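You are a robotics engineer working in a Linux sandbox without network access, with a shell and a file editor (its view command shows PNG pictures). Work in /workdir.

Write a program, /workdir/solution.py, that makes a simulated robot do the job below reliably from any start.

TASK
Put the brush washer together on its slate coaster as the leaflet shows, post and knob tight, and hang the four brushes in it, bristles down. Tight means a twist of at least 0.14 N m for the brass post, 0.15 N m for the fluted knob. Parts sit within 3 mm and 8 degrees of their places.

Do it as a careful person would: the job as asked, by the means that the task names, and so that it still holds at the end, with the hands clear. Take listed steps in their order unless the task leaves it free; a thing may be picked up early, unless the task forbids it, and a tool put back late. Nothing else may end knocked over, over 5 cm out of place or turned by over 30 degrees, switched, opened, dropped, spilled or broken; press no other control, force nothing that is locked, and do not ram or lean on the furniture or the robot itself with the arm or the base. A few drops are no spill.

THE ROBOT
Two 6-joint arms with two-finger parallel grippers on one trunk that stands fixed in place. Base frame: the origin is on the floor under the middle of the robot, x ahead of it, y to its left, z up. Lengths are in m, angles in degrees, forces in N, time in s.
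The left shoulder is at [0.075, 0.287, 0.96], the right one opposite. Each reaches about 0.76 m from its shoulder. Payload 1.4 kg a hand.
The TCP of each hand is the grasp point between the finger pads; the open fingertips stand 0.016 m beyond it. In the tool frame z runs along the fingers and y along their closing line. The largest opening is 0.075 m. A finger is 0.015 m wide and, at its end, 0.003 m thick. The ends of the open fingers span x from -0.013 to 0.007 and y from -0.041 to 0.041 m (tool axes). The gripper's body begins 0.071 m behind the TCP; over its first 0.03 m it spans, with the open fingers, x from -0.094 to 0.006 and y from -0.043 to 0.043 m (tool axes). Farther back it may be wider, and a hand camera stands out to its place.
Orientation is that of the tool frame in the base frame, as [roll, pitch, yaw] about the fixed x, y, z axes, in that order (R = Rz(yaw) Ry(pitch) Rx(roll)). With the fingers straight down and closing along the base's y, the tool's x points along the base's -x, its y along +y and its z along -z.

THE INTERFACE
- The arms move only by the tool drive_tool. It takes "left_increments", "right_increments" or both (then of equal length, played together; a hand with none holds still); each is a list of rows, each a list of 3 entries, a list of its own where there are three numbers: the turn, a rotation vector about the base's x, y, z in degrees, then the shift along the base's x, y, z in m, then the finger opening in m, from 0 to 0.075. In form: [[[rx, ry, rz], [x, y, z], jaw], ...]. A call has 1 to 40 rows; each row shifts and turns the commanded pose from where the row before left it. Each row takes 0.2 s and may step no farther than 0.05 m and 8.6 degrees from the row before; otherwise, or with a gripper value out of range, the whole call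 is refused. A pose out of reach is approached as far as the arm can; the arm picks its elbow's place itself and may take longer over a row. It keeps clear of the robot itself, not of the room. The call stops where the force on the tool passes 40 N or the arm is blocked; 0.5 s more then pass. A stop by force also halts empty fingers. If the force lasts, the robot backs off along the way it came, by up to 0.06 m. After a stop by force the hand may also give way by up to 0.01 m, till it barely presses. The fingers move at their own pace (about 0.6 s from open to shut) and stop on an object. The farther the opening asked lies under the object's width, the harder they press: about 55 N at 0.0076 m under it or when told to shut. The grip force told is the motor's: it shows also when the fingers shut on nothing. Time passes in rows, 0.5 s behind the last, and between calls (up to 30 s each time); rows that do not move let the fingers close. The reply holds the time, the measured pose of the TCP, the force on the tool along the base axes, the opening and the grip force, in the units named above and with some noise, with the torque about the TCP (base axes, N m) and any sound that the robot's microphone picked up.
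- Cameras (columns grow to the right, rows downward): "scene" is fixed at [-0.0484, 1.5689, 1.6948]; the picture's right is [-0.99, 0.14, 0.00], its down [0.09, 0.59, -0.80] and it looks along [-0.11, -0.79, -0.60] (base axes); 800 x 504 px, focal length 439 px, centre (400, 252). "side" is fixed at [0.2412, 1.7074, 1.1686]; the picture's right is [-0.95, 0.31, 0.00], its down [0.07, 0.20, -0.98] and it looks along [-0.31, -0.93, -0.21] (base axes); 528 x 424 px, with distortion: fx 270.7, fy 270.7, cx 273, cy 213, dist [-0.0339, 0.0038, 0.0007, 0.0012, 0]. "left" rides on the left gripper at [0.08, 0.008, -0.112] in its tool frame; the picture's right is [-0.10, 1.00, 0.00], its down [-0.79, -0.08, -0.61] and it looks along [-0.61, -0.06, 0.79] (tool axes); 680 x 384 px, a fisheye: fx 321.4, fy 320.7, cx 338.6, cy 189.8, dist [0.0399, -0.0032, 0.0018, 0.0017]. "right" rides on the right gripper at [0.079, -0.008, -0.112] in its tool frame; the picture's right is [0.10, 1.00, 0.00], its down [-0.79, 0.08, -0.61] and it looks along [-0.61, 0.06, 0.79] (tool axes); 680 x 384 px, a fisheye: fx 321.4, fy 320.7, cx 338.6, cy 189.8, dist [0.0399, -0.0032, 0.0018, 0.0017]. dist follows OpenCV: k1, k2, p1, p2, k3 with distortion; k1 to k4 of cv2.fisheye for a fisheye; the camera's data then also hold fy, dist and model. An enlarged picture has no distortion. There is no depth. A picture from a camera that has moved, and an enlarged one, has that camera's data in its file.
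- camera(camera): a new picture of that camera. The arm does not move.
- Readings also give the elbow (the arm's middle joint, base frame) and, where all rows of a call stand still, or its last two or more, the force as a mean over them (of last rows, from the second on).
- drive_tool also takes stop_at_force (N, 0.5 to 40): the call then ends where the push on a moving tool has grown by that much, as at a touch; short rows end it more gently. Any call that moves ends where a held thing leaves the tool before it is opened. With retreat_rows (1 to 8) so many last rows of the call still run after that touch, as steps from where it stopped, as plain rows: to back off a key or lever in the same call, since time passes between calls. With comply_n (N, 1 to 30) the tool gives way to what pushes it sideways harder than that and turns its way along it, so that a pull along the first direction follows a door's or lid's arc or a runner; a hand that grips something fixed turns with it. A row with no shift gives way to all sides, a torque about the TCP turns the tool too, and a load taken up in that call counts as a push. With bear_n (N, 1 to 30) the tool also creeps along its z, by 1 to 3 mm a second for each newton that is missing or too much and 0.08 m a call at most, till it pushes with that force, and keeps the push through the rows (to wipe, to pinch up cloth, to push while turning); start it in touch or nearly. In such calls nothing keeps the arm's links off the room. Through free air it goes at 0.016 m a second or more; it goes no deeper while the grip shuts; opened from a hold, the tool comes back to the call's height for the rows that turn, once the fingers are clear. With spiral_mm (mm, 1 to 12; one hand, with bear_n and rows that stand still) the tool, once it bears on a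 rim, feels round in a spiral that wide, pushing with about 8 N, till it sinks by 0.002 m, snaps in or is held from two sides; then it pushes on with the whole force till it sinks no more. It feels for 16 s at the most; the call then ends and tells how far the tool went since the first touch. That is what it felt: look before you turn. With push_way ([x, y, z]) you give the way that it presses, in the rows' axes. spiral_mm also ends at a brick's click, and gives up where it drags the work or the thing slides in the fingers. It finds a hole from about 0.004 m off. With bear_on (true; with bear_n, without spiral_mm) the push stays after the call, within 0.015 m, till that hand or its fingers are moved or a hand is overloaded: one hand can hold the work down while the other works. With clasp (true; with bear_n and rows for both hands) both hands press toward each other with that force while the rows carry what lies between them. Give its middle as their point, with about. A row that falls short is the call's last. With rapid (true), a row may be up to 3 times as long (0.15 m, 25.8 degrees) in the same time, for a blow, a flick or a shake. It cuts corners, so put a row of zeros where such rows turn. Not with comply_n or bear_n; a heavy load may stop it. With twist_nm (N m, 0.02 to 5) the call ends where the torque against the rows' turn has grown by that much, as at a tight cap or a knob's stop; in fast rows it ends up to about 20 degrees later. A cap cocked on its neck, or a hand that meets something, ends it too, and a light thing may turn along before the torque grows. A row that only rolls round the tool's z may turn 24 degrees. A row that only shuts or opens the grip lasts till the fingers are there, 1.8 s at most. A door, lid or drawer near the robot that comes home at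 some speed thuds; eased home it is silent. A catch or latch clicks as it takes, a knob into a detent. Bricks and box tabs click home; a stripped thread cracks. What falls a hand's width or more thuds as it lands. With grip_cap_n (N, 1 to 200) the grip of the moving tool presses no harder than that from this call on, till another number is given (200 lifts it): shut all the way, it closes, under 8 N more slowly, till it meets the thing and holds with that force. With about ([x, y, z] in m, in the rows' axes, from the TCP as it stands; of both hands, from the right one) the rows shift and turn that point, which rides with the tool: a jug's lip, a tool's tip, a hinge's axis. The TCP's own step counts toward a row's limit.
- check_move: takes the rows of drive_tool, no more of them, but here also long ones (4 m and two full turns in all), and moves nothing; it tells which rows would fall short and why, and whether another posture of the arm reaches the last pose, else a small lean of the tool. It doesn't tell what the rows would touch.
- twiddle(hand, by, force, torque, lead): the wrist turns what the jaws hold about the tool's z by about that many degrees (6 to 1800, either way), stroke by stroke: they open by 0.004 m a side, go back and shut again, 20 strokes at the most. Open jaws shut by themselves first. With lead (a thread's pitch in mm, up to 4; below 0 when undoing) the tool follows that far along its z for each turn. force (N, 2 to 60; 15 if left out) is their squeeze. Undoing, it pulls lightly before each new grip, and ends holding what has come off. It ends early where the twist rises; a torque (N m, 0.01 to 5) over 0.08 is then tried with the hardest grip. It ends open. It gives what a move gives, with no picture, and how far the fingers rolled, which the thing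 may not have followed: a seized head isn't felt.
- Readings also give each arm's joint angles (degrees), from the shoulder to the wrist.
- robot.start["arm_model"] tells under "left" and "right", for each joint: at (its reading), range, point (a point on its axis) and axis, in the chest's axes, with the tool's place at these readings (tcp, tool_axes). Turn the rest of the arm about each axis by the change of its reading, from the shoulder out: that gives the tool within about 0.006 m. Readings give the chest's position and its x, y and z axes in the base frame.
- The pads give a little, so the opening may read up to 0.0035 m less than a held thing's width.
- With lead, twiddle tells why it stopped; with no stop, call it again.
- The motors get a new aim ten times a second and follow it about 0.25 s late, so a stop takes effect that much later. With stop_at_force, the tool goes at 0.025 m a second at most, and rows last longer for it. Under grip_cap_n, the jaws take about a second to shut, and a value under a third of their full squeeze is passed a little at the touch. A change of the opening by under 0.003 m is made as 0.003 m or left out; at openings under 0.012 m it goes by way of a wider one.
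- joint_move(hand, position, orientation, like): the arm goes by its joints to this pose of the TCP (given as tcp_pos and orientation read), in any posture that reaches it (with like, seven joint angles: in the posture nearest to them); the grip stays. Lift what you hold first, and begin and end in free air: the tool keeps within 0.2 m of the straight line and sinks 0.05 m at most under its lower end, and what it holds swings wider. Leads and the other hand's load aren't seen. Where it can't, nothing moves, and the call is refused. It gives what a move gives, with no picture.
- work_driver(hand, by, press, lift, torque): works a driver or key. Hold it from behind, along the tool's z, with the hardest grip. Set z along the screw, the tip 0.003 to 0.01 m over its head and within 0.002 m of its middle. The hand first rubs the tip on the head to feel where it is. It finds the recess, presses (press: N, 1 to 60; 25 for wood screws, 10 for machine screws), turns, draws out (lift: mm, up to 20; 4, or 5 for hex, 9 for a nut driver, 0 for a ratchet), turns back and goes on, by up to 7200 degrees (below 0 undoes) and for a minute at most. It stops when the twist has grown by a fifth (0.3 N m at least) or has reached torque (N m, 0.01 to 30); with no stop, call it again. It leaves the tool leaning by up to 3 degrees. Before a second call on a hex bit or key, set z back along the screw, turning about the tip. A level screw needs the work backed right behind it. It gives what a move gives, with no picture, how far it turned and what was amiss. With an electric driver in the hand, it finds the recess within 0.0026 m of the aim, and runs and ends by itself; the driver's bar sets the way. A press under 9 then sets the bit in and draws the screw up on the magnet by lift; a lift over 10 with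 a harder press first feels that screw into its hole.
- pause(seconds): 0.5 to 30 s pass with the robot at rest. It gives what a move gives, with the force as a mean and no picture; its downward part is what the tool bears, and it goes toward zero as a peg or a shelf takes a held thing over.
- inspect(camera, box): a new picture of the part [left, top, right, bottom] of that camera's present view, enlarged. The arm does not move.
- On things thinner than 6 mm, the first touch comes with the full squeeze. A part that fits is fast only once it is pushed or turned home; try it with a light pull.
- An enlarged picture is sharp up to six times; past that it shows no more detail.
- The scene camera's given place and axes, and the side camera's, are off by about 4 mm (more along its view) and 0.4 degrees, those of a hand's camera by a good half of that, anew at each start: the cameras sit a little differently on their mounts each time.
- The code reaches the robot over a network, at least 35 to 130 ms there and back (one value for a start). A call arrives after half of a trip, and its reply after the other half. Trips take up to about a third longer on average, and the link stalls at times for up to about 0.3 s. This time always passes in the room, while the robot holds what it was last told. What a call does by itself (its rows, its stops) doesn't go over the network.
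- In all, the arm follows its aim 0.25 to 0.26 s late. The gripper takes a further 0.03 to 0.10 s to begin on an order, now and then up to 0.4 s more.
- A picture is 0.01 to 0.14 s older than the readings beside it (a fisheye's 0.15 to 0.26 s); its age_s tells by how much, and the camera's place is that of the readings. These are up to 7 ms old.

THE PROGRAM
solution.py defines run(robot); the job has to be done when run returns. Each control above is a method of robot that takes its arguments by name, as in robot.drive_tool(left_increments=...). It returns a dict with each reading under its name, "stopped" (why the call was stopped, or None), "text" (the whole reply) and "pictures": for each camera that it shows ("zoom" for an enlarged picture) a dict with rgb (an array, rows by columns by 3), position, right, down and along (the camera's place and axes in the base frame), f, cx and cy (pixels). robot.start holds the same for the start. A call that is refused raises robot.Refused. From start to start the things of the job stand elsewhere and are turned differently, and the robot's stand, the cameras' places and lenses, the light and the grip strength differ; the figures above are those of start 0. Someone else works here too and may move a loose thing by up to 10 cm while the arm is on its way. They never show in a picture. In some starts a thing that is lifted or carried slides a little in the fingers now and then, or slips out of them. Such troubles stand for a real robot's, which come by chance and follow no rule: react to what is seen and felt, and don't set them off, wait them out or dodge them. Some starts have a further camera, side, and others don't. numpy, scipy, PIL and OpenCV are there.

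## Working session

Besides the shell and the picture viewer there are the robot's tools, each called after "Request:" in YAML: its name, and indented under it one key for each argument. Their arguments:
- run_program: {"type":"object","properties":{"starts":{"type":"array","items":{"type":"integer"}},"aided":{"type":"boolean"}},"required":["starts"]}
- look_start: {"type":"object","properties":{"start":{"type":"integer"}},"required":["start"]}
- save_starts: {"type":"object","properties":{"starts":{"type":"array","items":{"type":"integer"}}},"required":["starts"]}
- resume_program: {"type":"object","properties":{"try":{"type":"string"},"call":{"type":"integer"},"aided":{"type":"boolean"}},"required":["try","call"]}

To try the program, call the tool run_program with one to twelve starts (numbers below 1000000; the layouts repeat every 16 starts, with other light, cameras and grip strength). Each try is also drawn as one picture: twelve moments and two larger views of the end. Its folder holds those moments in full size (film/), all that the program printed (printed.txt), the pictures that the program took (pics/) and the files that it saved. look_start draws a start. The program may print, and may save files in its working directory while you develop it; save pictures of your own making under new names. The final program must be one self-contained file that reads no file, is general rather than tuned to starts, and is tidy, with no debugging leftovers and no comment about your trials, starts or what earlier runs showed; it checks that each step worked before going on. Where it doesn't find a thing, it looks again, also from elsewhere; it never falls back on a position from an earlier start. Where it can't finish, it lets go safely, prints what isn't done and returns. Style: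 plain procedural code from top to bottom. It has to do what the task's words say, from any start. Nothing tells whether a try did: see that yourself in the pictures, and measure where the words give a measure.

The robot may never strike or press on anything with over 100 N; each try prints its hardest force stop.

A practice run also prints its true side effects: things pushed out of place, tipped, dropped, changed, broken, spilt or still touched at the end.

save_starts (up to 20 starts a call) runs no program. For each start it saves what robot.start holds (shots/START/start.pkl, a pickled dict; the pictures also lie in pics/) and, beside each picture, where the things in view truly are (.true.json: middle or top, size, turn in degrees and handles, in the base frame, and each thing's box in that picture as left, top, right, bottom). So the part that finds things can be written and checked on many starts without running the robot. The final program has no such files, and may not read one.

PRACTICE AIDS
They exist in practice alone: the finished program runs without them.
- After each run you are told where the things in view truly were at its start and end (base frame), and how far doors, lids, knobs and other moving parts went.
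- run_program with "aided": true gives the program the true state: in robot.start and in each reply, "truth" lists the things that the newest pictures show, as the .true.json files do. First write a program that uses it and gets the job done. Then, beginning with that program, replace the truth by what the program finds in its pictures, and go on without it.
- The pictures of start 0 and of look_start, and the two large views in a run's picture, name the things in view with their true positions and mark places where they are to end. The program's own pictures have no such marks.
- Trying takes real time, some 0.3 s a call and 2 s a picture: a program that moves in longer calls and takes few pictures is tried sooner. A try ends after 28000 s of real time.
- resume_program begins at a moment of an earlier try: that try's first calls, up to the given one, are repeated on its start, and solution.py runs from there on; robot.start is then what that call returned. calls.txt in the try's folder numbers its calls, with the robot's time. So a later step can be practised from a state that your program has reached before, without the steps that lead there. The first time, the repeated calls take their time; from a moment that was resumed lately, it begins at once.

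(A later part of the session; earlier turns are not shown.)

```bash
cd /workdir && cat src/20_filter.py src/30_shapes.py
```

```text
# ---------------------------------------------------------------- what is known of arms and things

OFFSET, PLAY, SAG, GAIN, BASE, FLANGE = (slice(i, i + 6) for i in range(0, 36, 6))
PLAY_SPREAD = np.radians([0.17, 0.1, 0.1, 0.15, 0.25, 0.25])
ARM_SPREAD = np.concatenate([np.radians([0.8, 0.7, 0.8, 2.5, 2.2, 2.0]), PLAY_SPREAD,
                             np.radians([0, 0.08, 0.25, 0.6, 0.8, 0]), np.radians(np.full(6, 0.35)),
                             spread([0.4, 1.0, 0.4], [10, 8, 5]), spread(0.8, 2)])
MID_POSTURE, MID_TORQUE = vec(0, 30, 90, 50, 90, 0), vec(0, 9, 5.4, 0.5, 0, 0)
THINGS = {}


def new_states(sigma):
    n = len(S["x"])
    S["x"] = np.append(S["x"], np.zeros(len(sigma)))
    S["P"] = np.pad(S["P"], (0, len(sigma)))
    S["P"][n:, n:] = np.diag(sigma ** 2)
    return slice(n, n + len(sigma))


def mounting(hand):
    """How the arm's foot stands off its nominal place."""
    base = frame(p=arm_base(hand))
    return base @ expo(S["x"][S[hand]["states"]][BASE]) @ inv(base)


def true_tool(hand, read):
    """Where the tool truly is when it reads so, and how that depends on the arm's states."""
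    x = S["x"][S[hand]["states"]]
    q = joints(hand, read)
    points, axes, nominal = chain(hand, q)
    load, bend = weight_torques(points, axes, nominal) - MID_TORQUE, np.radians(q - MID_POSTURE)
    points, axes, T = chain(hand, q + np.degrees(x[OFFSET] + x[PLAY] + x[SAG] * load + x[GAIN] * bend))
    T = mounting(hand) @ T @ inv(nominal) @ read @ expo(x[FLANGE])
    screws = adjoint(mounting(hand)) @ np.hstack([axes, np.cross(points, axes)]).T
    return T, np.hstack([screws, screws, screws * load, screws * bend, adjoint(frame(p=arm_base(hand))), adjoint(T)])


def reading_for(hand, T):
    """What the tool reads when it truly is at T."""
    read = T
    for _ in range(4):
        read = read @ inv(true_tool(hand, read)[0]) @ T
    return read


def pose_and_slopes(name):
    J = np.zeros((6, len(S["x"])))
    if name is None:
        return np.eye(4), J
    if name in SIDE:
        T, J[:, S[name]["states"]] = true_tool(name, S[name]["read"])
        return T, J
    thing = THINGS[name]
    T, J = pose_and_slopes(thing["on"])
    T = T @ thing["at"] @ expo(S["x"][thing["states"]])
    J[:, thing["states"]] += adjoint(T)
    return T, J


def pose(name):
    return pose_and_slopes(name)[0]


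def put(name, on, at, sigma):
    """Forgets where a thing was and takes it to sit at a pose on another (None: the room)."""
    if name not in THINGS:
        THINGS[name] = {"states": new_states(sigma)}
    k = THINGS[name]["states"]
    THINGS[name].update(on=on, at=at)
    S["x"][k] = S["P"][k, :] = S["P"][:, k] = 0
    S["P"][k, k] = np.diag(sigma ** 2)


def lost(name):
    return name in THINGS and (THINGS[name].get("lost", False) or lost(THINGS[name]["on"]))


def attach(name, on):
    """From now on the thing moves with another; what is known of its pose is kept."""
    (T, J), (carrier, carrier_slopes) = pose_and_slopes(name), pose_and_slopes(on)
    k = THINGS[name]["states"]
    F = np.eye(len(S["x"]))
    F[k] = adjoint(inv(T)) @ (J - carrier_slopes)
    S["P"] = F @ S["P"] @ F.T
    S["x"][k] = 0
    THINGS[name].update(on=on, at=inv(carrier) @ T)


def loosen(name, sigma, about=None):
    """Allows for the thing having moved, by sigma in its own axes or in those of the pose about."""
    k = THINGS[name]["states"]
    A = np.eye(6) if about is None else adjoint(inv(pose(name)) @ about)
    S["P"][k, k] += (A * sigma ** 2) @ A.T


def relative(names, viewer):
    """The poses of things in a viewer's frame and their slopes, each in the thing's own axes."""
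    V, viewer_slopes = pose_and_slopes(viewer)
    both = [pose_and_slopes(name) for name in names]
    return [inv(V) @ T for T, _ in both], np.vstack([adjoint(inv(T)) @ (J - viewer_slopes) for T, J in both])


def fuse(names, viewer, measured, floor, left):
    """Takes in relative poses that were fitted under the filter's own prior, widened by floor."""
    before = S["x"].copy()
    for _ in range(3):
        expected, G = relative(names, viewer)
        prior = G @ S["P"] @ G.T + floor
        gain = np.linalg.solve(prior, G @ S["P"]).T
        miss = np.concatenate([logo(inv(a) @ b) for a, b in zip(expected, measured)])
        S["x"] = before + gain @ (miss + G @ (S["x"] - before))
    P = S["P"] - gain @ (prior - left) @ gain.T
    S["P"] = (P + P.T) / 2


def note_reading(hand, read):
    """A joint that moves may take up its play anew, and the model holds less well far from where it was."""
    arm = S[hand]
    moved = abs(joints(hand, read) - joints(hand, arm["read"]))
    kept = np.exp(-np.maximum(moved - 0.05, 0) / 1.5 - moved.max() / 15)
    k = np.arange(len(S["x"]))[arm["states"]]
    play = k[PLAY]
    S["x"][play] *= kept
    S["P"][play, :] *= kept[:, None]
    S["P"][:, play] *= kept
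    S["P"][play, play] += PLAY_SPREAD ** 2 * (1 - kept ** 2)
    S["P"][k, k] += (ARM_SPREAD * 0.03) ** 2 * min(moved.max() / 60, 1)
    arm["read"], arm["mounting"] = read, mounting(hand)
    arm["bias"] = np.clip(joints(hand, read) - joints(hand, inv(arm["mounting"]) @ pose(hand)), -6, 6)


# ---------------------------------------------------------------- drawings of the parts (mm)

def turned(profile, tubes, x=0, y=0, smooth=()):
    """A turned part: the corners (radius, height) of its profile, and tubes (inner, outer, foot, top) as its body."""
    return {"circles": [(x, y, r, z) for i, (r, z) in enumerate(profile) if i not in smooth],
            "cones": [(x, y, *a, *b) for a, b in zip(profile, profile[1:]) if b[1] > a[1]],
            "tubes": [(x, y, *tube) for tube in tubes], "lines": []}


def joined(*shapes):
    return {key: [item for shape in shapes for item in shape.get(key, [])]
            for key in ("circles", "cones", "tubes", "lines")}


def stud(foot, top):
    return turned([(3.88, foot), (3.85, top - 11), (3.75, top - 1.65), (3, top)],
                  [(0, 3.9, foot, top - 1.6), (0, 3, foot, top)])


def hexagon(radius, foot, top):
    corners = [(radius * np.cos(a), radius * np.sin(a)) for a in np.radians(np.arange(7) * 60)]
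    return {"lines": [((*a, top), (*b, top)) for a, b in zip(corners, corners[1:])]
            + [((*a, foot), (*b, foot)) for a, b in zip(corners, corners[1:])]
            + [((*a, foot), (*a, top)) for a in corners[:6]], "tubes": [(0, 0, 0, radius * 0.93, foot, top)]}


RINGS = [(28, 0), (0, 28), (-28, 0), (0, -28)]
SHAPES = {
    "coaster": turned([(68, 1), (68, 16), (66, 23), (49, 23), (47, 16)],
                      [(0, 68, 0, 16), (49, 66, 0, 23)]),
    "pot": joined(turned([(46, 1.8), (46, 56), (42.9, 56), (42.9, 4)], [(43, 46, 0, 56), (0, 46, 0, 4)]), stud(4, 55)),
    "sieve": turned([(40.5, 0), (40.5, 9), (9, 9), (9, 40), (4.5, 40)], [(0, 40.5, 0, 9), (4.5, 9, 0, 40)]),
    "post": joined(hexagon(8.97, 0, 52), stud(52, 85)),
    "block": {"circles": [(0, 0, 11, 24)], "cones": [], "lines": [], "tubes": [(0, 0, 11, 25, 0, 24)]},
    "holder": joined(turned([(11, 0), (11, 22), (4.5, 22)], [(4.5, 11, 0, 22)], smooth=[0]),
                     *[turned([(10.5, 0), (10.5, 10), (6, 10)], [(5.5, 10.5, 0, 10)], x, y) for x, y in RINGS],
                     {"tubes": [(x * 0.52, y * 0.52, 0, 5, 0, 9) for x, y in RINGS]}),
    "knob": turned([(13, 0), (13, 13), (12, 17)], [(0, 13, 0, 13), (0, 12, 0, 17)]),
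    "brush": turned([(0.5, 0), (3.65, 12), (3.8, 22.5), (4.55, 53), (4.55, 76), (6.4, 76), (6.4, 115), (4, 166)],
                    [(0, 3.7, 12, 53), (0, 4.55, 53, 76), (0, 6.4, 76, 115), (0, 5, 115, 140), (0, 4, 140, 170)],
                    smooth=[0, 1, 6, 7]),
}
FINGER_CORNERS = np.array([[5.3, 2.7, 15.8], [5.7, 7.5, -12], [5.7, 20, -42], [4.7, 0.2, 15.9], [-6.7, 0.1, 15.1],
                           [-25.1, 0.4, -7.7], [-53.6, 2.7, -38]])
FINGER_EDGES = [(0, 1), (1, 2), (3, 4), (4, 5), (5, 6), (0, 3)]
FINGER_BLOCKS = [[(x, y, z) for z, back, thick in levels for x in (6.8, back) for y in (-0.7, thick)]
                 for levels in (((17, -7.5, 3.6), (-12, -31, 8.5)), ((-12, -31, 8.5), (-42, -61, 22)),
                                ((-42, -61, 22), (-72, -96, 26)))]
BODY_BLOCKS = [list(itertools.product((-95, 7), (-45, 45), (-84, -58))),
               list(itertools.product((-76, -12), (-32, 32), (-200, -84)))]
FINGER_FACES = [np.unique(ConvexHull(block).equations.round(6), axis=0) for block in FINGER_BLOCKS]
BODY_FACES = [np.unique(ConvexHull(block).equations.round(6), axis=0) for block in BODY_BLOCKS]


def kind(name):
    return name.split()[0]


def shape_of(name):
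    if kind(name) == "fingers":
        half = S[THINGS[name]["on"]]["width"] / MM / 2
        return joined({"lines": [tuple((FINGER_CORNERS[i] + [0, half, 0]) * [1, side, 1] for i in edge)
                                 for side in (1, -1) for edge in FINGER_EDGES]})
    return SHAPES[kind(name)]


def outline(shape, eye, step):
    """Points and tangents along the edges of a shape and along its sides as seen from eye."""
    points, tangents, lines = [], [], list(shape["lines"])
    for x, y, r, z in shape["circles"]:
        a = np.linspace(0, 2 * np.pi, int(max(8, 2 * np.pi * r / step)), endpoint=False)
        points.append(np.stack([x + r * np.cos(a), y + r * np.sin(a), z + 0 * a], 1))
        tangents.append(np.stack([-np.sin(a), np.cos(a), 0 * a], 1))
    for x, y, r0, z0, r1, z1 in shape["cones"]:
        cosine = (r0 + (r1 - r0) / (z1 - z0) * (eye[2] - z0)) / (np.hypot(eye[0] - x, eye[1] - y) + 1e-9)
        if abs(cosine) < 1:
            for a in np.arctan2(eye[1] - y, eye[0] - x) + np.arccos(cosine) * vec(-1, 1):
                lines.append([(x + r * np.cos(a), y + r * np.sin(a), z) for r, z in ((r0, z0), (r1, z1))])
    for a, b in lines:
        way = np.subtract(b, a)
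        count = int(max(1, norm(way) / step))
        points.append(a + np.outer((np.arange(count) + 0.5) / count, way))
        tangents.append(np.tile(unit(way), (count, 1)))
    return np.concatenate(points), np.concatenate(tangents)


def behind_tubes(tubes, points, eye, shrink):
    ray = eye - points
    rise = np.where(abs(ray[:, 2]) < 1e-9, 1e-9, ray[:, 2])
    flat = ray[:, 0] ** 2 + ray[:, 1] ** 2 + 1e-9
    hidden = np.zeros(len(points), bool)
    for x, y, inner, outer, foot, top in tubes:
        ends = (foot + shrink - points[:, 2]) / rise, (top - shrink - points[:, 2]) / rise
        px, py = points[:, 0] - x, points[:, 1] - y
        nearest = -(px * ray[:, 0] + py * ray[:, 1]) / flat
        miss = (px * px + py * py) / flat - nearest ** 2
        half = np.sqrt(np.maximum((outer - shrink) ** 2 / flat - miss, 0))
        enter = np.maximum(np.maximum(np.minimum(*ends), 0), nearest - half)
        leave = np.minimum(np.minimum(np.maximum(*ends), 1), nearest + half)
        half = np.sqrt(np.maximum((inner + shrink) ** 2 / flat - miss, 0)) if inner else -1
        hidden |= (leave > enter) & ((enter < nearest - half) | (leave > nearest + half))
    return hidden


def behind_block(faces, points, eye):
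    height, slope = points @ faces[:, :3].T + faces[:, 3], (eye - points) @ faces[:, :3].T + 1e-12
    enter = np.where(slope < 0, -height / slope, 0).max(1)
    leave = np.where(slope > 0, -height / slope, 1).min(1)
    return np.minimum(leave, 1) > np.maximum(enter, 0)


def behind_hand(points, eye, width):
    """Which points a hand hides; all in its tool frame, in mm."""
    hidden = np.zeros(len(points), bool)
    for faces in BODY_FACES:
        hidden |= behind_block(faces, points, eye)
    for side, faces in itertools.product((1, -1), FINGER_FACES):
        hidden |= behind_block(faces, *(v * [1, side, 1] - [0, width / 2, 0] for v in (points, eye)))
    return hidden


def visible_outline(name, scene, step):
    """The part of a thing's outline that nothing hides; scene holds all poses in the camera's frame."""
    Z, shape = scene[name], shape_of(name)
    eye = inv(Z)[:3, 3] / MM
    points, tangents = outline(shape, eye, step)
    if kind(name) == "fingers":
        inner = abs(points[:, 1]) < abs(points[:, 1]).min() + 3
        shown = ~inner | (points[:, 2] > 15.5) | ((points[:, 1] - eye[1]) * np.sign(points[:, 1]) > 3)
        return points[shown] * MM, tangents[shown]
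    shown = ~behind_tubes(shape["tubes"], points, eye, 0.35)
    points, tangents = points[shown], tangents[shown]
    for other, Y in scene.items():
        if other != name and len(points):
            local = apply(inv(Y) @ Z, points * MM) / MM, inv(Y)[:3, 3] / MM
            if kind(other) == "fingers":
                shown = ~behind_hand(*local, S[THINGS[other]["on"]]["width"] / MM)
            else:
                shown = ~behind_tubes(shape_of(other)["tubes"], *local, 0.2)
            points, tangents = points[shown], tangents[shown]
    return points * MM, tangents
```

```bash
cd /workdir && cat src/40_vision.py src/45_clearance.py
```

```text
# ---------------------------------------------------------------- measuring in pictures

def pixels(pic, points):
    """Where points of the camera's frame fall in its picture."""
    if pic.get("model") == "fisheye":
        r = np.hypot(points[..., 0], points[..., 1]) + 1e-12
        t, k = np.arctan2(r, points[..., 2]), pic["dist"]
        scale = t * np.polyval([k[3], k[2], k[1], k[0], 1], t * t) / r
    else:
        scale = 1 / np.maximum(points[..., 2], 1e-3)
    return np.stack([pic["cx"] - 0.5 + pic["f"] * scale * points[..., 0],
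                     pic["cy"] - 0.5 + pic.get("fy", pic["f"]) * scale * points[..., 1]], -1)


def inside(pic, u, border=4):
    return ((u > border) & (u < vec(*pic["rgb"].shape[1::-1]) - 1 - border)).all(-1)


def sample(image, u, how=cv2.INTER_LINEAR):
    u = u.astype(np.float32)
    return cv2.remap(image, u[..., 0], u[..., 1], how)


def prepared(pic):
    """Adds the picture's log brightness, its grain, and a field that tells which way its edges run."""
    pic = dict(pic)
    pic["log"] = cv2.GaussianBlur(np.log(pic["rgb"].astype(np.float32) + 20), (0, 0), 0.9)
    gx, gy = cv2.Sobel(pic["log"], -1, 1, 0) / 8, cv2.Sobel(pic["log"], -1, 0, 1) / 8
    xx, xy, yy = (gx * gx).sum(2), (gx * gy).sum(2), (gy * gy).sum(2)
    pic["grain"] = max(0.004, float(np.sqrt(np.median(xx + yy))))
    pic["field"] = np.dstack([xx - yy, 2 * xy]) / (xx + yy + (3 * pic["grain"]) ** 2)[..., None]
    return pic


def projected(pic, Z, points, tangents):
    """Pixels and normals of the outline points in the picture, and their slopes by the thing's pose."""
    seen = apply(Z, points)
    u = pixels(pic, seen)
    keep = inside(pic, u) & (seen[:, 2] > 0.01)
    seen, u, points, tangents = seen[keep], u[keep], points[keep], tangents[keep]
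    D = np.stack([(pixels(pic, seen + 1e-5 * Z[:3, i]) - u) / 1e-5 for i in range(3)], -1)
    along = np.einsum("nij,nj->ni", D, tangents)
    normals = along[:, ::-1] * [-1, 1] / (np.linalg.norm(along, axis=1, keepdims=True) + 1e-9)
    return u, normals, np.concatenate([np.cross(points[:, None], D), D], -1)


def outline_step(pic, Z):
    return norm(Z[:3, 3]) / MM * (2 / pic["f"] + 0.6 / 321)


def edges_in(pic, name, scene):
    return projected(pic, scene[name], *visible_outline(name, scene, outline_step(pic, scene[name])))


def edge_votes(field, u, normals):
    v = sample(field, u)
    return v[..., 0] * (normals[:, 0] ** 2 - normals[:, 1] ** 2) + v[..., 1] * 2 * normals[:, 0] * normals[:, 1]


def nearest_edges(pic, u, normals, reach):
    """How far along each normal the likeliest edge lies, and how far it can be trusted."""
    steps = np.arange(-np.ceil(reach) - 2, np.ceil(reach) + 2.01, 0.5)
    along = normals[:, ::-1] * [1, -1]
    strips = [sample(pic["log"], (u + side * along)[:, None] + steps[:, None] * normals[:, None], cv2.INTER_CUBIC)
              for side in (-1.5, 0, 1.5)]
    profile = sum(strips) / 3
    slope, steps = np.linalg.norm(profile[:, 2:] - profile[:, :-2], axis=2), steps[2:-2]
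    a, b, c = slope[:, :-2], slope[:, 1:-1], slope[:, 2:]
    merit = ((b >= a) & (b > c)) * b / (b + 6 * pic["grain"]) * np.exp(-(steps / reach) ** 2)
    pick = np.arange(len(u)), merit.argmax(1)
    a, b, c = a[pick], b[pick], c[pick]
    trust = (merit[pick] > 0) * b ** 4 / (b ** 4 + (1.8 * pic["grain"]) ** 4)
    return (steps[pick[1]] + 0.25 * (a - c) / np.minimum(a - 2 * b + c, -1e-9)) * (trust > 0), trust


def rough_fit(pic, u, normals, slopes, prior):
    """Searches the few ways in which the outline may lie far off; gives the step and what stays open."""
    values, vectors = np.linalg.eigh(prior)
    root = vectors * np.sqrt(np.maximum(values, 0))
    _, size, ways = np.linalg.svd(np.einsum("ni,nij->nj", normals, slopes) @ root / np.sqrt(len(u)), False)
    count = min(3, int((size > 1.2).sum()))
    if count == 0:
        return np.zeros(6), 0.0
    few = slice(None, None, len(u) // 250 + 1)
    ways, step = root @ ways[:count].T, max(1.0, (np.prod(7 * size[:count]) / 12000) ** (1 / count))
    best, span = np.zeros(count), 3.5 * size[:count]
    for _ in range(2):
        axes = [np.arange(-np.ceil(s / step), np.ceil(s / step) + 1) * step / k for s, k in zip(span, size)]
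        grid = best + np.stack(np.meshgrid(*axes), -1).reshape(-1, count)
        moved = u[few] + np.einsum("nij,gj->gni", slopes[few] @ ways, grid)
        votes = edge_votes(cv2.GaussianBlur(pic["field"], (0, 0), 0.9 * step), moved, normals[few]).mean(1)
        best = grid[(votes * np.exp(-0.02 * (grid ** 2).sum(1))).argmax()]
        span, step = np.full(count, 2 * step), max(1.0, step / 2.5)
    return ways @ best, step + (size[count] if count < len(size) else 0)


def fit(pic, names, scene, prior):
    """Fits the outlines of things together; gives their poses, what doubt is left, and how well each matches."""
    scene, start = dict(scene), [scene[name] for name in names]
    blocks = [slice(6 * i, 6 * i + 6) for i in range(len(names))]
    y, doubt, reach = np.zeros(len(prior)), prior, 0.0
    zoom = pic["f"] / 321

    def place():
        for name, Z, k in zip(names, start, blocks):
            scene[name] = Z @ expo(y[k])

    for name, k in zip(names, blocks):
        u, normals, slopes = edges_in(pic, name, scene)
        if len(u) > 15:
            step, vague = rough_fit(pic, u, normals, slopes, doubt[k, k])
            A = np.einsum("ni,nij->nj", normals, slopes) / np.sqrt(len(u)) / 2
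            gain = doubt[:, k] @ np.linalg.inv(np.eye(6) + A.T @ A @ doubt[k, k]) @ A.T @ A
            y = y + doubt[:, k] @ np.linalg.solve(doubt[k, k], step)
            doubt, reach = doubt - gain @ doubt[k], max(reach, vague)
            place()
    last = 1.2 + 0.15 * zoom
    first = min(12, last + 1 + 1.5 * reach)
    for turn, reach in enumerate(np.append(np.geomspace(first, last, 7), [last, last])):
        if turn % 4 == 0:
            outlines = [visible_outline(name, scene, outline_step(pic, scene[name])) for name in names]
        rows, match = [], {}
        for name, k, line in zip(names, blocks, outlines):
            u, normals, slopes = projected(pic, scene[name], *line)
            off, trust = nearest_edges(pic, u, normals, reach) if len(u) else (np.zeros(0), np.zeros(0))
            A = np.zeros((len(u), len(y)))
            A[:, k] = np.einsum("ni,nij->nj", normals, slopes)
            rows.append((A, off, trust))
            good = trust * (abs(off) < 0.6 * last)
            match[name] = (float(good.sum() / max(len(u), 1)), len(u))
            pic.setdefault("dev", {})[name] = (u, good)  # dev
        A, off, trust = (np.concatenate(column) for column in zip(*rows))
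        step = np.zeros(len(y))
        for _ in range(4):
            weight = trust / (1 + ((off - A @ step) / (0.35 * reach)) ** 2) / (0.6 + 0.15 * zoom) ** 2
            H = A.T @ (A * weight[:, None])
            doubt = prior @ np.linalg.inv(np.eye(len(y)) + H @ prior)
            step = doubt @ (A.T @ (weight * off) + H @ y) - y
        y = y + step
        place()
    return [scene[name] for name in names], doubt, match, float(y @ np.linalg.solve(prior, y))


def scene_from(hand):
    view = inv(pose("camera " + hand))
    return {name: view @ pose(name) for name in THINGS if kind(name) != "camera" and not lost(name)}


def drawing_error(Z):
    """What a fit may be off by however sharp the picture: a little turn and shift, more along the view."""
    sight = inv(Z)[:3, 3]
    floor = np.diag(spread(0.06, 0.04) ** 2)
    floor[3:, 3:] += np.outer(sight, sight) * 0.002 ** 2
    return floor


def try_fit(hand, pic, names):
    expected, G = relative(names, "camera " + hand)
    floor = np.zeros((len(G), len(G)))
    for i, Z in enumerate(expected):
        floor[6 * i:6 * i + 6, 6 * i:6 * i + 6] = drawing_error(Z)
    measured, doubt, match, surprise = fit(pic, names, scene_from(hand), G @ S["P"] @ G.T + floor)
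    return {"poses": measured, "floor": floor, "doubt": doubt, "match": match, "surprise": surprise}


def measure(hand, pic, names, least=0.45):
    """Updates the filter with those of the things that the picture shows where they may be; gives their names."""
    scene = scene_from(hand)
    names = [name for name in names if len(edges_in(pic, name, scene)[0]) > 25]
    while names:
        result = try_fit(hand, pic, names)
        match = result["match"]
        show(hand, pic, names, result)  # dev
        worst = min(names, key=lambda name: match[name][0] * (match[name][1] > 25))
        if match[worst][0] >= least and match[worst][1] > 25:
            fuse(names, "camera " + hand, result["poses"], result["floor"], result["doubt"])
            against_truth(names)  # dev
            break
        names = [name for name in names if name != worst]
    return names


def measure_turn(hand, pic, name):
    """Finds how a part of known place is turned about its axis."""
    scene, field = scene_from(hand), cv2.GaussianBlur(pic["field"], (0, 0), 2)

    def votes(turn):
        u, normals, _ = edges_in(pic, name, {**scene, name: scene[name] @ frame(rz(turn))})
        return edge_votes(field, u, normals).mean() if len(u) > 25 else -1

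    THINGS[name]["at"] = THINGS[name]["at"] @ frame(rz(max(range(-45, 45, 3), key=votes)))
    loosen(name, spread([0, 0, 2], 0))
    return measure(hand, pic, [name])


def camera_pose(pic):
    u, _, vt = np.linalg.svd(np.stack([pic["right"], pic["down"], pic["along"]], 1))
    return frame(u @ vt, pic["position"])


def take_picture(hand, points=None):
    """The hand camera's whole view, or an enlarged part of it around some points of the room."""
    if points is None:
        reply = S["robot"].camera(camera=hand)
    else:
        u = pixels(S[hand]["lens"], apply(inv(pose("camera " + hand)), points))
        low, high = np.clip(u.min(0), 0, [680, 384]), np.clip(u.max(0), 0, [680, 384])
        size = int(np.clip((high - low).max() + 14, 114, 380))
        corner = np.clip((low + high - size) / 2, 0, vec(680, 384) - size).astype(int)
        reply = S["robot"].inspect(camera=hand, box=[int(v) for v in (*corner, *(corner + size))])
    pic = reply["pictures"][hand if points is None else "zoom"]
    DEV["truth"] = reply.get("truth")  # dev
    note_reading(hand, camera_pose(pic) @ inv(S[hand]["mount"]))
    return prepared(pic)


def extent(name, margin=0.0):
    """Points that enclose a thing."""
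    shape = shape_of(name)
    a = np.radians(np.arange(0, 360, 45))
    points = [(x + (r + margin) * np.cos(t), y + (r + margin) * np.sin(t), z)
              for x, y, _, r, foot, top in shape["tubes"] for z in (foot - margin, top + margin) for t in a]
    return apply(pose(name), np.array(points) * MM)


def doubt_of(name, viewer):
    """By how much the place of a thing may be off as a viewer sees it (one standard deviation)."""
    G = relative([name], viewer)[1][3:]
    return float(np.sqrt(np.linalg.eigvalsh(G @ S["P"] @ G.T)[-1]))


def look(hand, names, frame_on=None):
    """Measures things in one enlarged picture that is framed on the first of them, or on given points."""
    if frame_on is None:
        frame_on = extent(names[0], 3 + 2 * doubt_of(names[0], "camera " + hand) / MM)
    return measure(hand, take_picture(hand, frame_on), names)


# ---------------------------------------------------------------- keeping clear

def beads(corners, step, radius=0.0):
    """Balls (x, y, z, radius) along a line through corners."""
    points = np.concatenate([np.linspace(a, b, int(norm(np.subtract(b, a)) / step) + 1, endpoint=False)
                             for a, b in zip(corners, corners[1:])] + [corners[-1:]])
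    return np.column_stack([points, np.full(len(points), radius)])


FINGER_SIDE = [(6, 24, -66), (6, 24, -50), (6, 13, -29), (6, 7.5, -12), (6, 2.7, 16), (-7, 2.7, 16), (-28, 8, -8),
               (-45, 13, -27), (-66, 20, -43), (-94, 24, -52), (-94, 24, -66)]
FINGER_BALLS = np.concatenate([beads(FINGER_SIDE, 7), beads([(x, 0, z) for x, _, z in FINGER_SIDE], 7),
                               beads([(-82, 12, -59), (-6, 12, -59)], 13, 12)]) * MM
BODY_BALLS = np.concatenate([
    beads([(x, y, -81) for x, y in ((-83, -33), (-83, 33), (-5, 33), (-5, -33), (-83, -33))], 17, 12),
    beads([(-44, 0, -100), (-44, 0, -172)], 19, 31), beads([(-5, 0, -123), (65, 0, -123)], 15, 9),
    [[-80, 0, -98, 18], [86, 0, -118, 24]]]) * MM
BAR_FRONT, BAR_TOP = 0.163, 0.892


def moved_balls(T, balls):
    return np.column_stack([apply(T, balls[:, :3]), balls[:, 3]])


def hand_balls(T, jaw):
    finger = FINGER_BALLS + [0, jaw / 2, 0, 0]
    return moved_balls(T, np.concatenate([BODY_BALLS, finger, finger * [1, -1, 1, 1]]))


def link_balls(hand, T):
    """The upper arm with its foot, and the forearm with the wrist."""
    points, axes, _ = chain(hand, joints(hand, T))
    bend, motor = (points[2] + points[3]) / 2 + 0.02 * UP, points[4] + 0.065 * SIDE[hand] * axes[4]
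    return (beads([points[0] - 0.06 * UP, points[1], points[2]], 0.04, 0.042),
            np.concatenate([beads([points[2], bend, points[3]], 0.04, 0.044),
                            beads([points[3], motor, points[4]], 0.03, 0.037)]))


def thing_balls(name, T):
    balls = []
    for x, y, _, r, foot, top in shape_of(name)["tubes"]:
        if r > 8:
            a = np.linspace(0, 2 * np.pi, int(r / 2) + 4)
            balls += [np.column_stack([x + r * np.cos(a), y + r * np.sin(a), z + 0 * a, 0 * a]) for z in (foot, top)]
        else:
            balls.append(beads([(x, y, foot), (x, y, top)], 8, r))
    return moved_balls(T, np.concatenate(balls) * MM)


def gap_between(a, b):
    return float((np.linalg.norm(a[:, None, :3] - b[:, :3], axis=2) - a[:, 3:] - b[:, 3]).min())


def gap_to_thing(balls, name, T):
    if np.linalg.norm(balls[:, :3] - T[:3, 3], axis=1).min() > 0.25:
        return 0.1
    p = apply(inv(T), balls[:, :3])
    x, y, inner, outer, foot, top = (np.array(shape_of(name)["tubes"]) * MM).T[:, :, None]
    r = np.hypot(p[:, 0] - x, p[:, 1] - y)
    across = np.maximum(r - outer, np.where(inner > 0.02, inner - r, -1))
    along = np.maximum(foot - p[:, 2], p[:, 2] - top)
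    gap = np.hypot(np.maximum(across, 0), np.maximum(along, 0)) + np.minimum(np.maximum(across, along), 0)
    return float((gap - balls[:, 3]).min())


def parts():
    return [name for name in THINGS if kind(name) not in ("camera", "fingers") and not lost(name)]


def surroundings(hand, without=(), other_arm=True):
    """What a hand has to keep clear of: the poses of the parts and the balls of the other arm."""
    other = OTHER[hand]
    things = {name: pose(name) for name in parts() if name not in without and name != S[hand]["holds"]}
    arm = np.concatenate([hand_balls(pose(other), 0.075)[::3], moved_balls(pose(other), BODY_BALLS),
                          *link_balls(other, pose(other))])
    return {"things": things, "arm": arm if other_arm else None}


def gap_to_bar(balls):
    return float((np.maximum(balls[:, 0] - BAR_FRONT, balls[:, 2] - BAR_TOP) - balls[:, 3]).min())


def clearance(hand, T, jaw, room, load=None):
    """The least gap that the hand at T, and a load of balls in its frame, leave to anything."""
    balls, (upper, fore) = hand_balls(T, jaw), link_balls(hand, T)
    body = balls[:len(BODY_BALLS)]
    gaps = [gap_between(body, upper) - 0.005, gap_between(body[-1:], fore)]
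    balls = np.concatenate([balls, fore] + ([] if load is None else [moved_balls(T, load)]))
    gaps += [(balls[:, 2] - balls[:, 3]).min() - TABLE, gap_to_bar(balls)]
    gaps += [gap_to_thing(balls, name, at) for name, at in room["things"].items()]
    if room["arm"] is not None:
        gaps.append(gap_between(np.concatenate([body, balls[len(body)::6], fore]), room["arm"]) - 0.02)
    return min(gaps)


def load_of(hand):
    name = S[hand]["holds"]
    return thing_balls(name, inv(pose(hand)) @ pose(name)) if name else None
```

```bash
cd /workdir && cat src/50_motion.py src/55_finding.py
```

```text
# ---------------------------------------------------------------- moving

def tool_reading(reply, hand):
    roll, pitch, yaw = reply[hand + "_orientation"]
    return frame(rz(yaw) @ ry(pitch) @ rx(roll), reply[hand + "_tcp_pos"])


def take_reply(reply):
    S["reply"] = reply
    for hand in SIDE:
        note_reading(hand, tool_reading(reply, hand))
        S[hand]["width"] = max(0.0, reply[hand + "_gripper_width"])
    return reply


def in_steps(hand, poses, step, turn):
    """The poses with as many more between them as a row's limits, and a nearly stretched arm, call for."""
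    fine = poses[:1]
    stretch = [1 / np.sin(np.radians(np.clip(joints(hand, T)[2] - FOREARM_RISE, 12, 90))) for T in poses]
    for A, B, change in zip(poses, poses[1:], np.diff(stretch)):
        spin = np.degrees(norm(rotvec(B[:3, :3] @ A[:3, :3].T)))
        count = int(np.ceil(max(1, norm(B[:3, 3] - A[:3, 3]) / step, spin / turn, abs(change) / 0.12)))
        fine += [between(A, B, (i + 1) / count) for i in range(count)]
    return fine


def drive(hand, poses, jaw=None, rest=0, step=0.04, turn=8.4, **options):
    """Sends the commanded pose (as it reads) through poses, and then lets it rest for some rows."""
    arm = S[hand]
    arm["jaw"] = arm["jaw"] if jaw is None else float(np.clip(jaw, 0, 0.075))
    poses = in_steps(hand, [arm["aim"]] + poses, step, turn)
    poses += poses[-1:] * rest
    rows = [[np.degrees(rotvec(B[:3, :3] @ A[:3, :3].T)).tolist(), (B - A)[:3, 3].tolist(), arm["jaw"]]
            for A, B in zip(poses, poses[1:])]
    for first in range(0, len(rows), 40):
        reply = take_reply(S["robot"].drive_tool(**{hand + "_increments": rows[first:first + 40]}, **options))
        arm["aim"] = poses[min(first + 40, len(rows))]
        note_text(reply)  # dev
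        short = re.search(r"as far as the arm can: row (\d+)", reply["text"])
        if reply["stopped"]:
            for side in SIDE:
                S[side]["aim"] = S[side]["read"]
            raise Trouble(reply["stopped"])
        if short:
            row = first + int(short[1])
            arm["aim"] = between(poses[row - 1], poses[row], 0.5)
            if norm((arm["aim"] - arm["read"])[:3, 3]) < 0.03:
                arm["aim"] = arm["read"]
            raise Trouble("a pose was out of reach of the %s arm" % hand)


def set_jaw(hand, jaw):
    drive(hand, [], jaw, rest=1)


def move(hand, T, jaw=None, step=0.02, **options):
    """Goes straight to a true pose."""
    drive(hand, [reading_for(hand, T)], jaw, step=step, **options)


def nudge(hand, way, spin=(0, 0, 0), point=None, **options):
    """Shifts the command by way and turns it by spin about a point."""
    aim = S[hand]["aim"]
    lever = np.zeros(3) if point is None else pose(hand)[:3, 3] - point
    drive(hand, [frame(rot(spin) @ aim[:3, :3], aim[:3, 3] + way + np.cross(spin, lever))], step=0.008, **options)


def settle(hand, T, within=0.8 * MM, point=(0, 0, 0), tries=5, height=1.0):
    """Makes up for the joints' friction till a point of the tool's frame is where T would have it."""
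    for turn in range(tries + 1):
        now = pose(hand)
        way, spin = apply(T, point) - apply(now, point), rotvec(T[:3, :3] @ now[:3, :3].T)
        done = norm(way * [1, 1, 1 / height]) < within and norm(spin) < np.radians(1.2)
        if done or turn == tries or norm(S[hand]["aim"][:3, 3] - S[hand]["read"][:3, 3]) > 0.02:
            return done
        nudge(hand, way, spin * (norm(spin) > np.radians(0.6)), apply(now, point))


def by_joints(hand, stops):
    """Poses along straight lines in joint space through the stops."""
    poses, foot = [], S[hand]["mounting"]
    for A, B in zip(stops, stops[1:]):
        a, b = joints(hand, inv(foot) @ A), joints(hand, inv(foot) @ B)
        count = int(max(norm(B[:3, 3] - A[:3, 3]) / 0.028, abs(b - a).max() / 6.5,
                        np.degrees(norm(rotvec(B[:3, :3] @ A[:3, :3].T))) / 7)) + 1
        poses += [foot @ chain(hand, a + (b - a) * (i + 1) / count)[2] for i in range(count)]
    return poses


def raised(hand, T, height):
    """The pose at least so high, and drawn in as far as the arm's reach needs."""
    for back in np.arange(0, 0.2, 0.015):
        way = max(0, height - T[2, 3]) * UP - back * rz(azimuth(hand, T[:3, 3]))[:, 0]
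        if slack(hand, shift(*way) @ T) > 2:
            return shift(*way) @ T
    return T


def route(hand, goal, jaw, margin=0.02):
    """The lowest way to the goal that keeps clear of everything, or failing that the clearest one."""
    start, room, load = pose(hand), surroundings(hand), load_of(hand)
    ends = [(T, clearance(hand, T, jaw, room, load)) for T in (start, goal)]
    low = min(start[2, 3], goal[2, 3])
    ways = [[]] + [[raised(hand, start, z), raised(hand, goal, z)] for z in np.arange(low + 0.02, 1.1, 0.025)]
    ways += [[raised(hand, start, z), frame(attitude(azimuth(hand, T[:3, 3]), 30), arm_base(hand) + vec(0, 0, z - 0.96)
                                            + 0.36 * rz(azimuth(hand, T[:3, 3]))[:, 0]), raised(hand, goal, z)]
             for z in (0.98, 1.06) for T in (start, goal)]
    best = -1, None
    for way in ways:
        poses, worst = by_joints(hand, [start] + way + [goal]), 1
        for T in poses:
            wanted = min([margin] + [gap - 0.002 + 0.15 * norm(T[:3, 3] - end[:3, 3]) for end, gap in ends])
            worst = min(worst, clearance(hand, T, jaw, room, load) - wanted)
            if worst < best[0]:
                break
        if worst >= 0:
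            return poses
        best = max(best, (worst, poses), key=cost)
    log("  no clear route", best[0])  # dev
    if best[0] < -0.6 * margin:
        raise Trouble("no clear way for the %s arm" % hand)
    return best[1]


def park_pose(hand):
    return frame(attitude(45 * SIDE[hand], 20), vec(0.3, 0.53 * SIDE[hand], 1.0))


def follow(hand, poses, jaw=None):
    drive(hand, [reading_for(hand, T) for T in poses], jaw, rest=1, step=0.05)


def park(hand):
    follow(hand, route(hand, park_pose(hand), S[hand]["width"]))


def travel(hand, goal, jaw=None):
    """Takes the hand to a true pose through free air; the other arm first makes way if need be."""
    other = OTHER[hand]
    width = S[hand]["width"] if jaw is None else max(jaw, S[hand]["width"])
    arm_only = dict(surroundings(hand), things={})
    if not S[other]["holds"] and any(
            clearance(hand, T, width, arm_only) < min(0.03, clearance(hand, T, width, dict(arm_only, arm=None)))
            for T in by_joints(hand, [pose(hand), goal])[::-2]):
        park(other)
    follow(hand, route(hand, goal, width), jaw)


def begin(robot):
    S.clear()
    THINGS.clear()
    S.update(robot=robot, taken=[], x=np.zeros(0), P=np.zeros((0, 0)))
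    for hand, side in SIDE.items():
        read, pic = tool_reading(robot.start, hand), robot.start["pictures"][hand]
        S[hand] = {"states": new_states(ARM_SPREAD), "read": read, "aim": read, "jaw": 0.075, "holds": None,
                   "lens": {key: value for key, value in pic.items() if key != "rgb"},
                   "mount": inv(read) @ camera_pose(pic)}
        along = unit([-0.609, -0.0597 * side, 0.791])
        down = unit(np.cross(along, [-0.0975 * side, 0.9952, 0]))
        mount = frame(np.stack([np.cross(down, along), down, along], 1), [0.0795, 0.0077 * side, -0.1121])
        put("camera " + hand, hand, mount, spread(0.2, [1.5, 1.5, 3.2]))
        put("fingers " + hand, hand, np.eye(4), np.zeros(6))
    take_reply(robot.start)


# ---------------------------------------------------------------- finding things

LOOKOUTS = [vec(x, y * side, TABLE) for x, y in ((0.42, 0.1), (0.42, 0.4), (0.27, 0.1), (0.27, 0.4), (0.56, 0.2))
            for side in (1, -1)]


def views(hand, point, slant):
    """Poses from which a hand's camera sees a point over the fingertips, best first; slant is the tilt wished for."""
    room, options = surroundings(hand), []
    tilts = slant + vec(-30, -15, 0, 15)
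    for turn, tilt, distance in itertools.product(range(-90, 91, 15), tilts, (0.26, 0.32, 0.38, 0.46)):
        R = attitude(azimuth(hand, point) + turn, tilt)
        eye = point - distance * R @ ry(-22)[:, 2]
        T = frame(R, eye - R @ THINGS["camera " + hand]["at"][:3, 3])
        if T[2, 3] > 0.9 and T[0, 3] < 0.55 and slack(hand, T) > 6 and clearance(hand, T, 0.075, room) > 0.03:
            blocked = max(0, 0.04 - gap_between(beads([eye, point], 0.02), room["arm"]))
            options.append((distance / 0.1 + blocked / 0.008 + (turn / 60) ** 2 + ((tilt - slant) / 20) ** 2, T))
    return sorted(options, key=cost)
```

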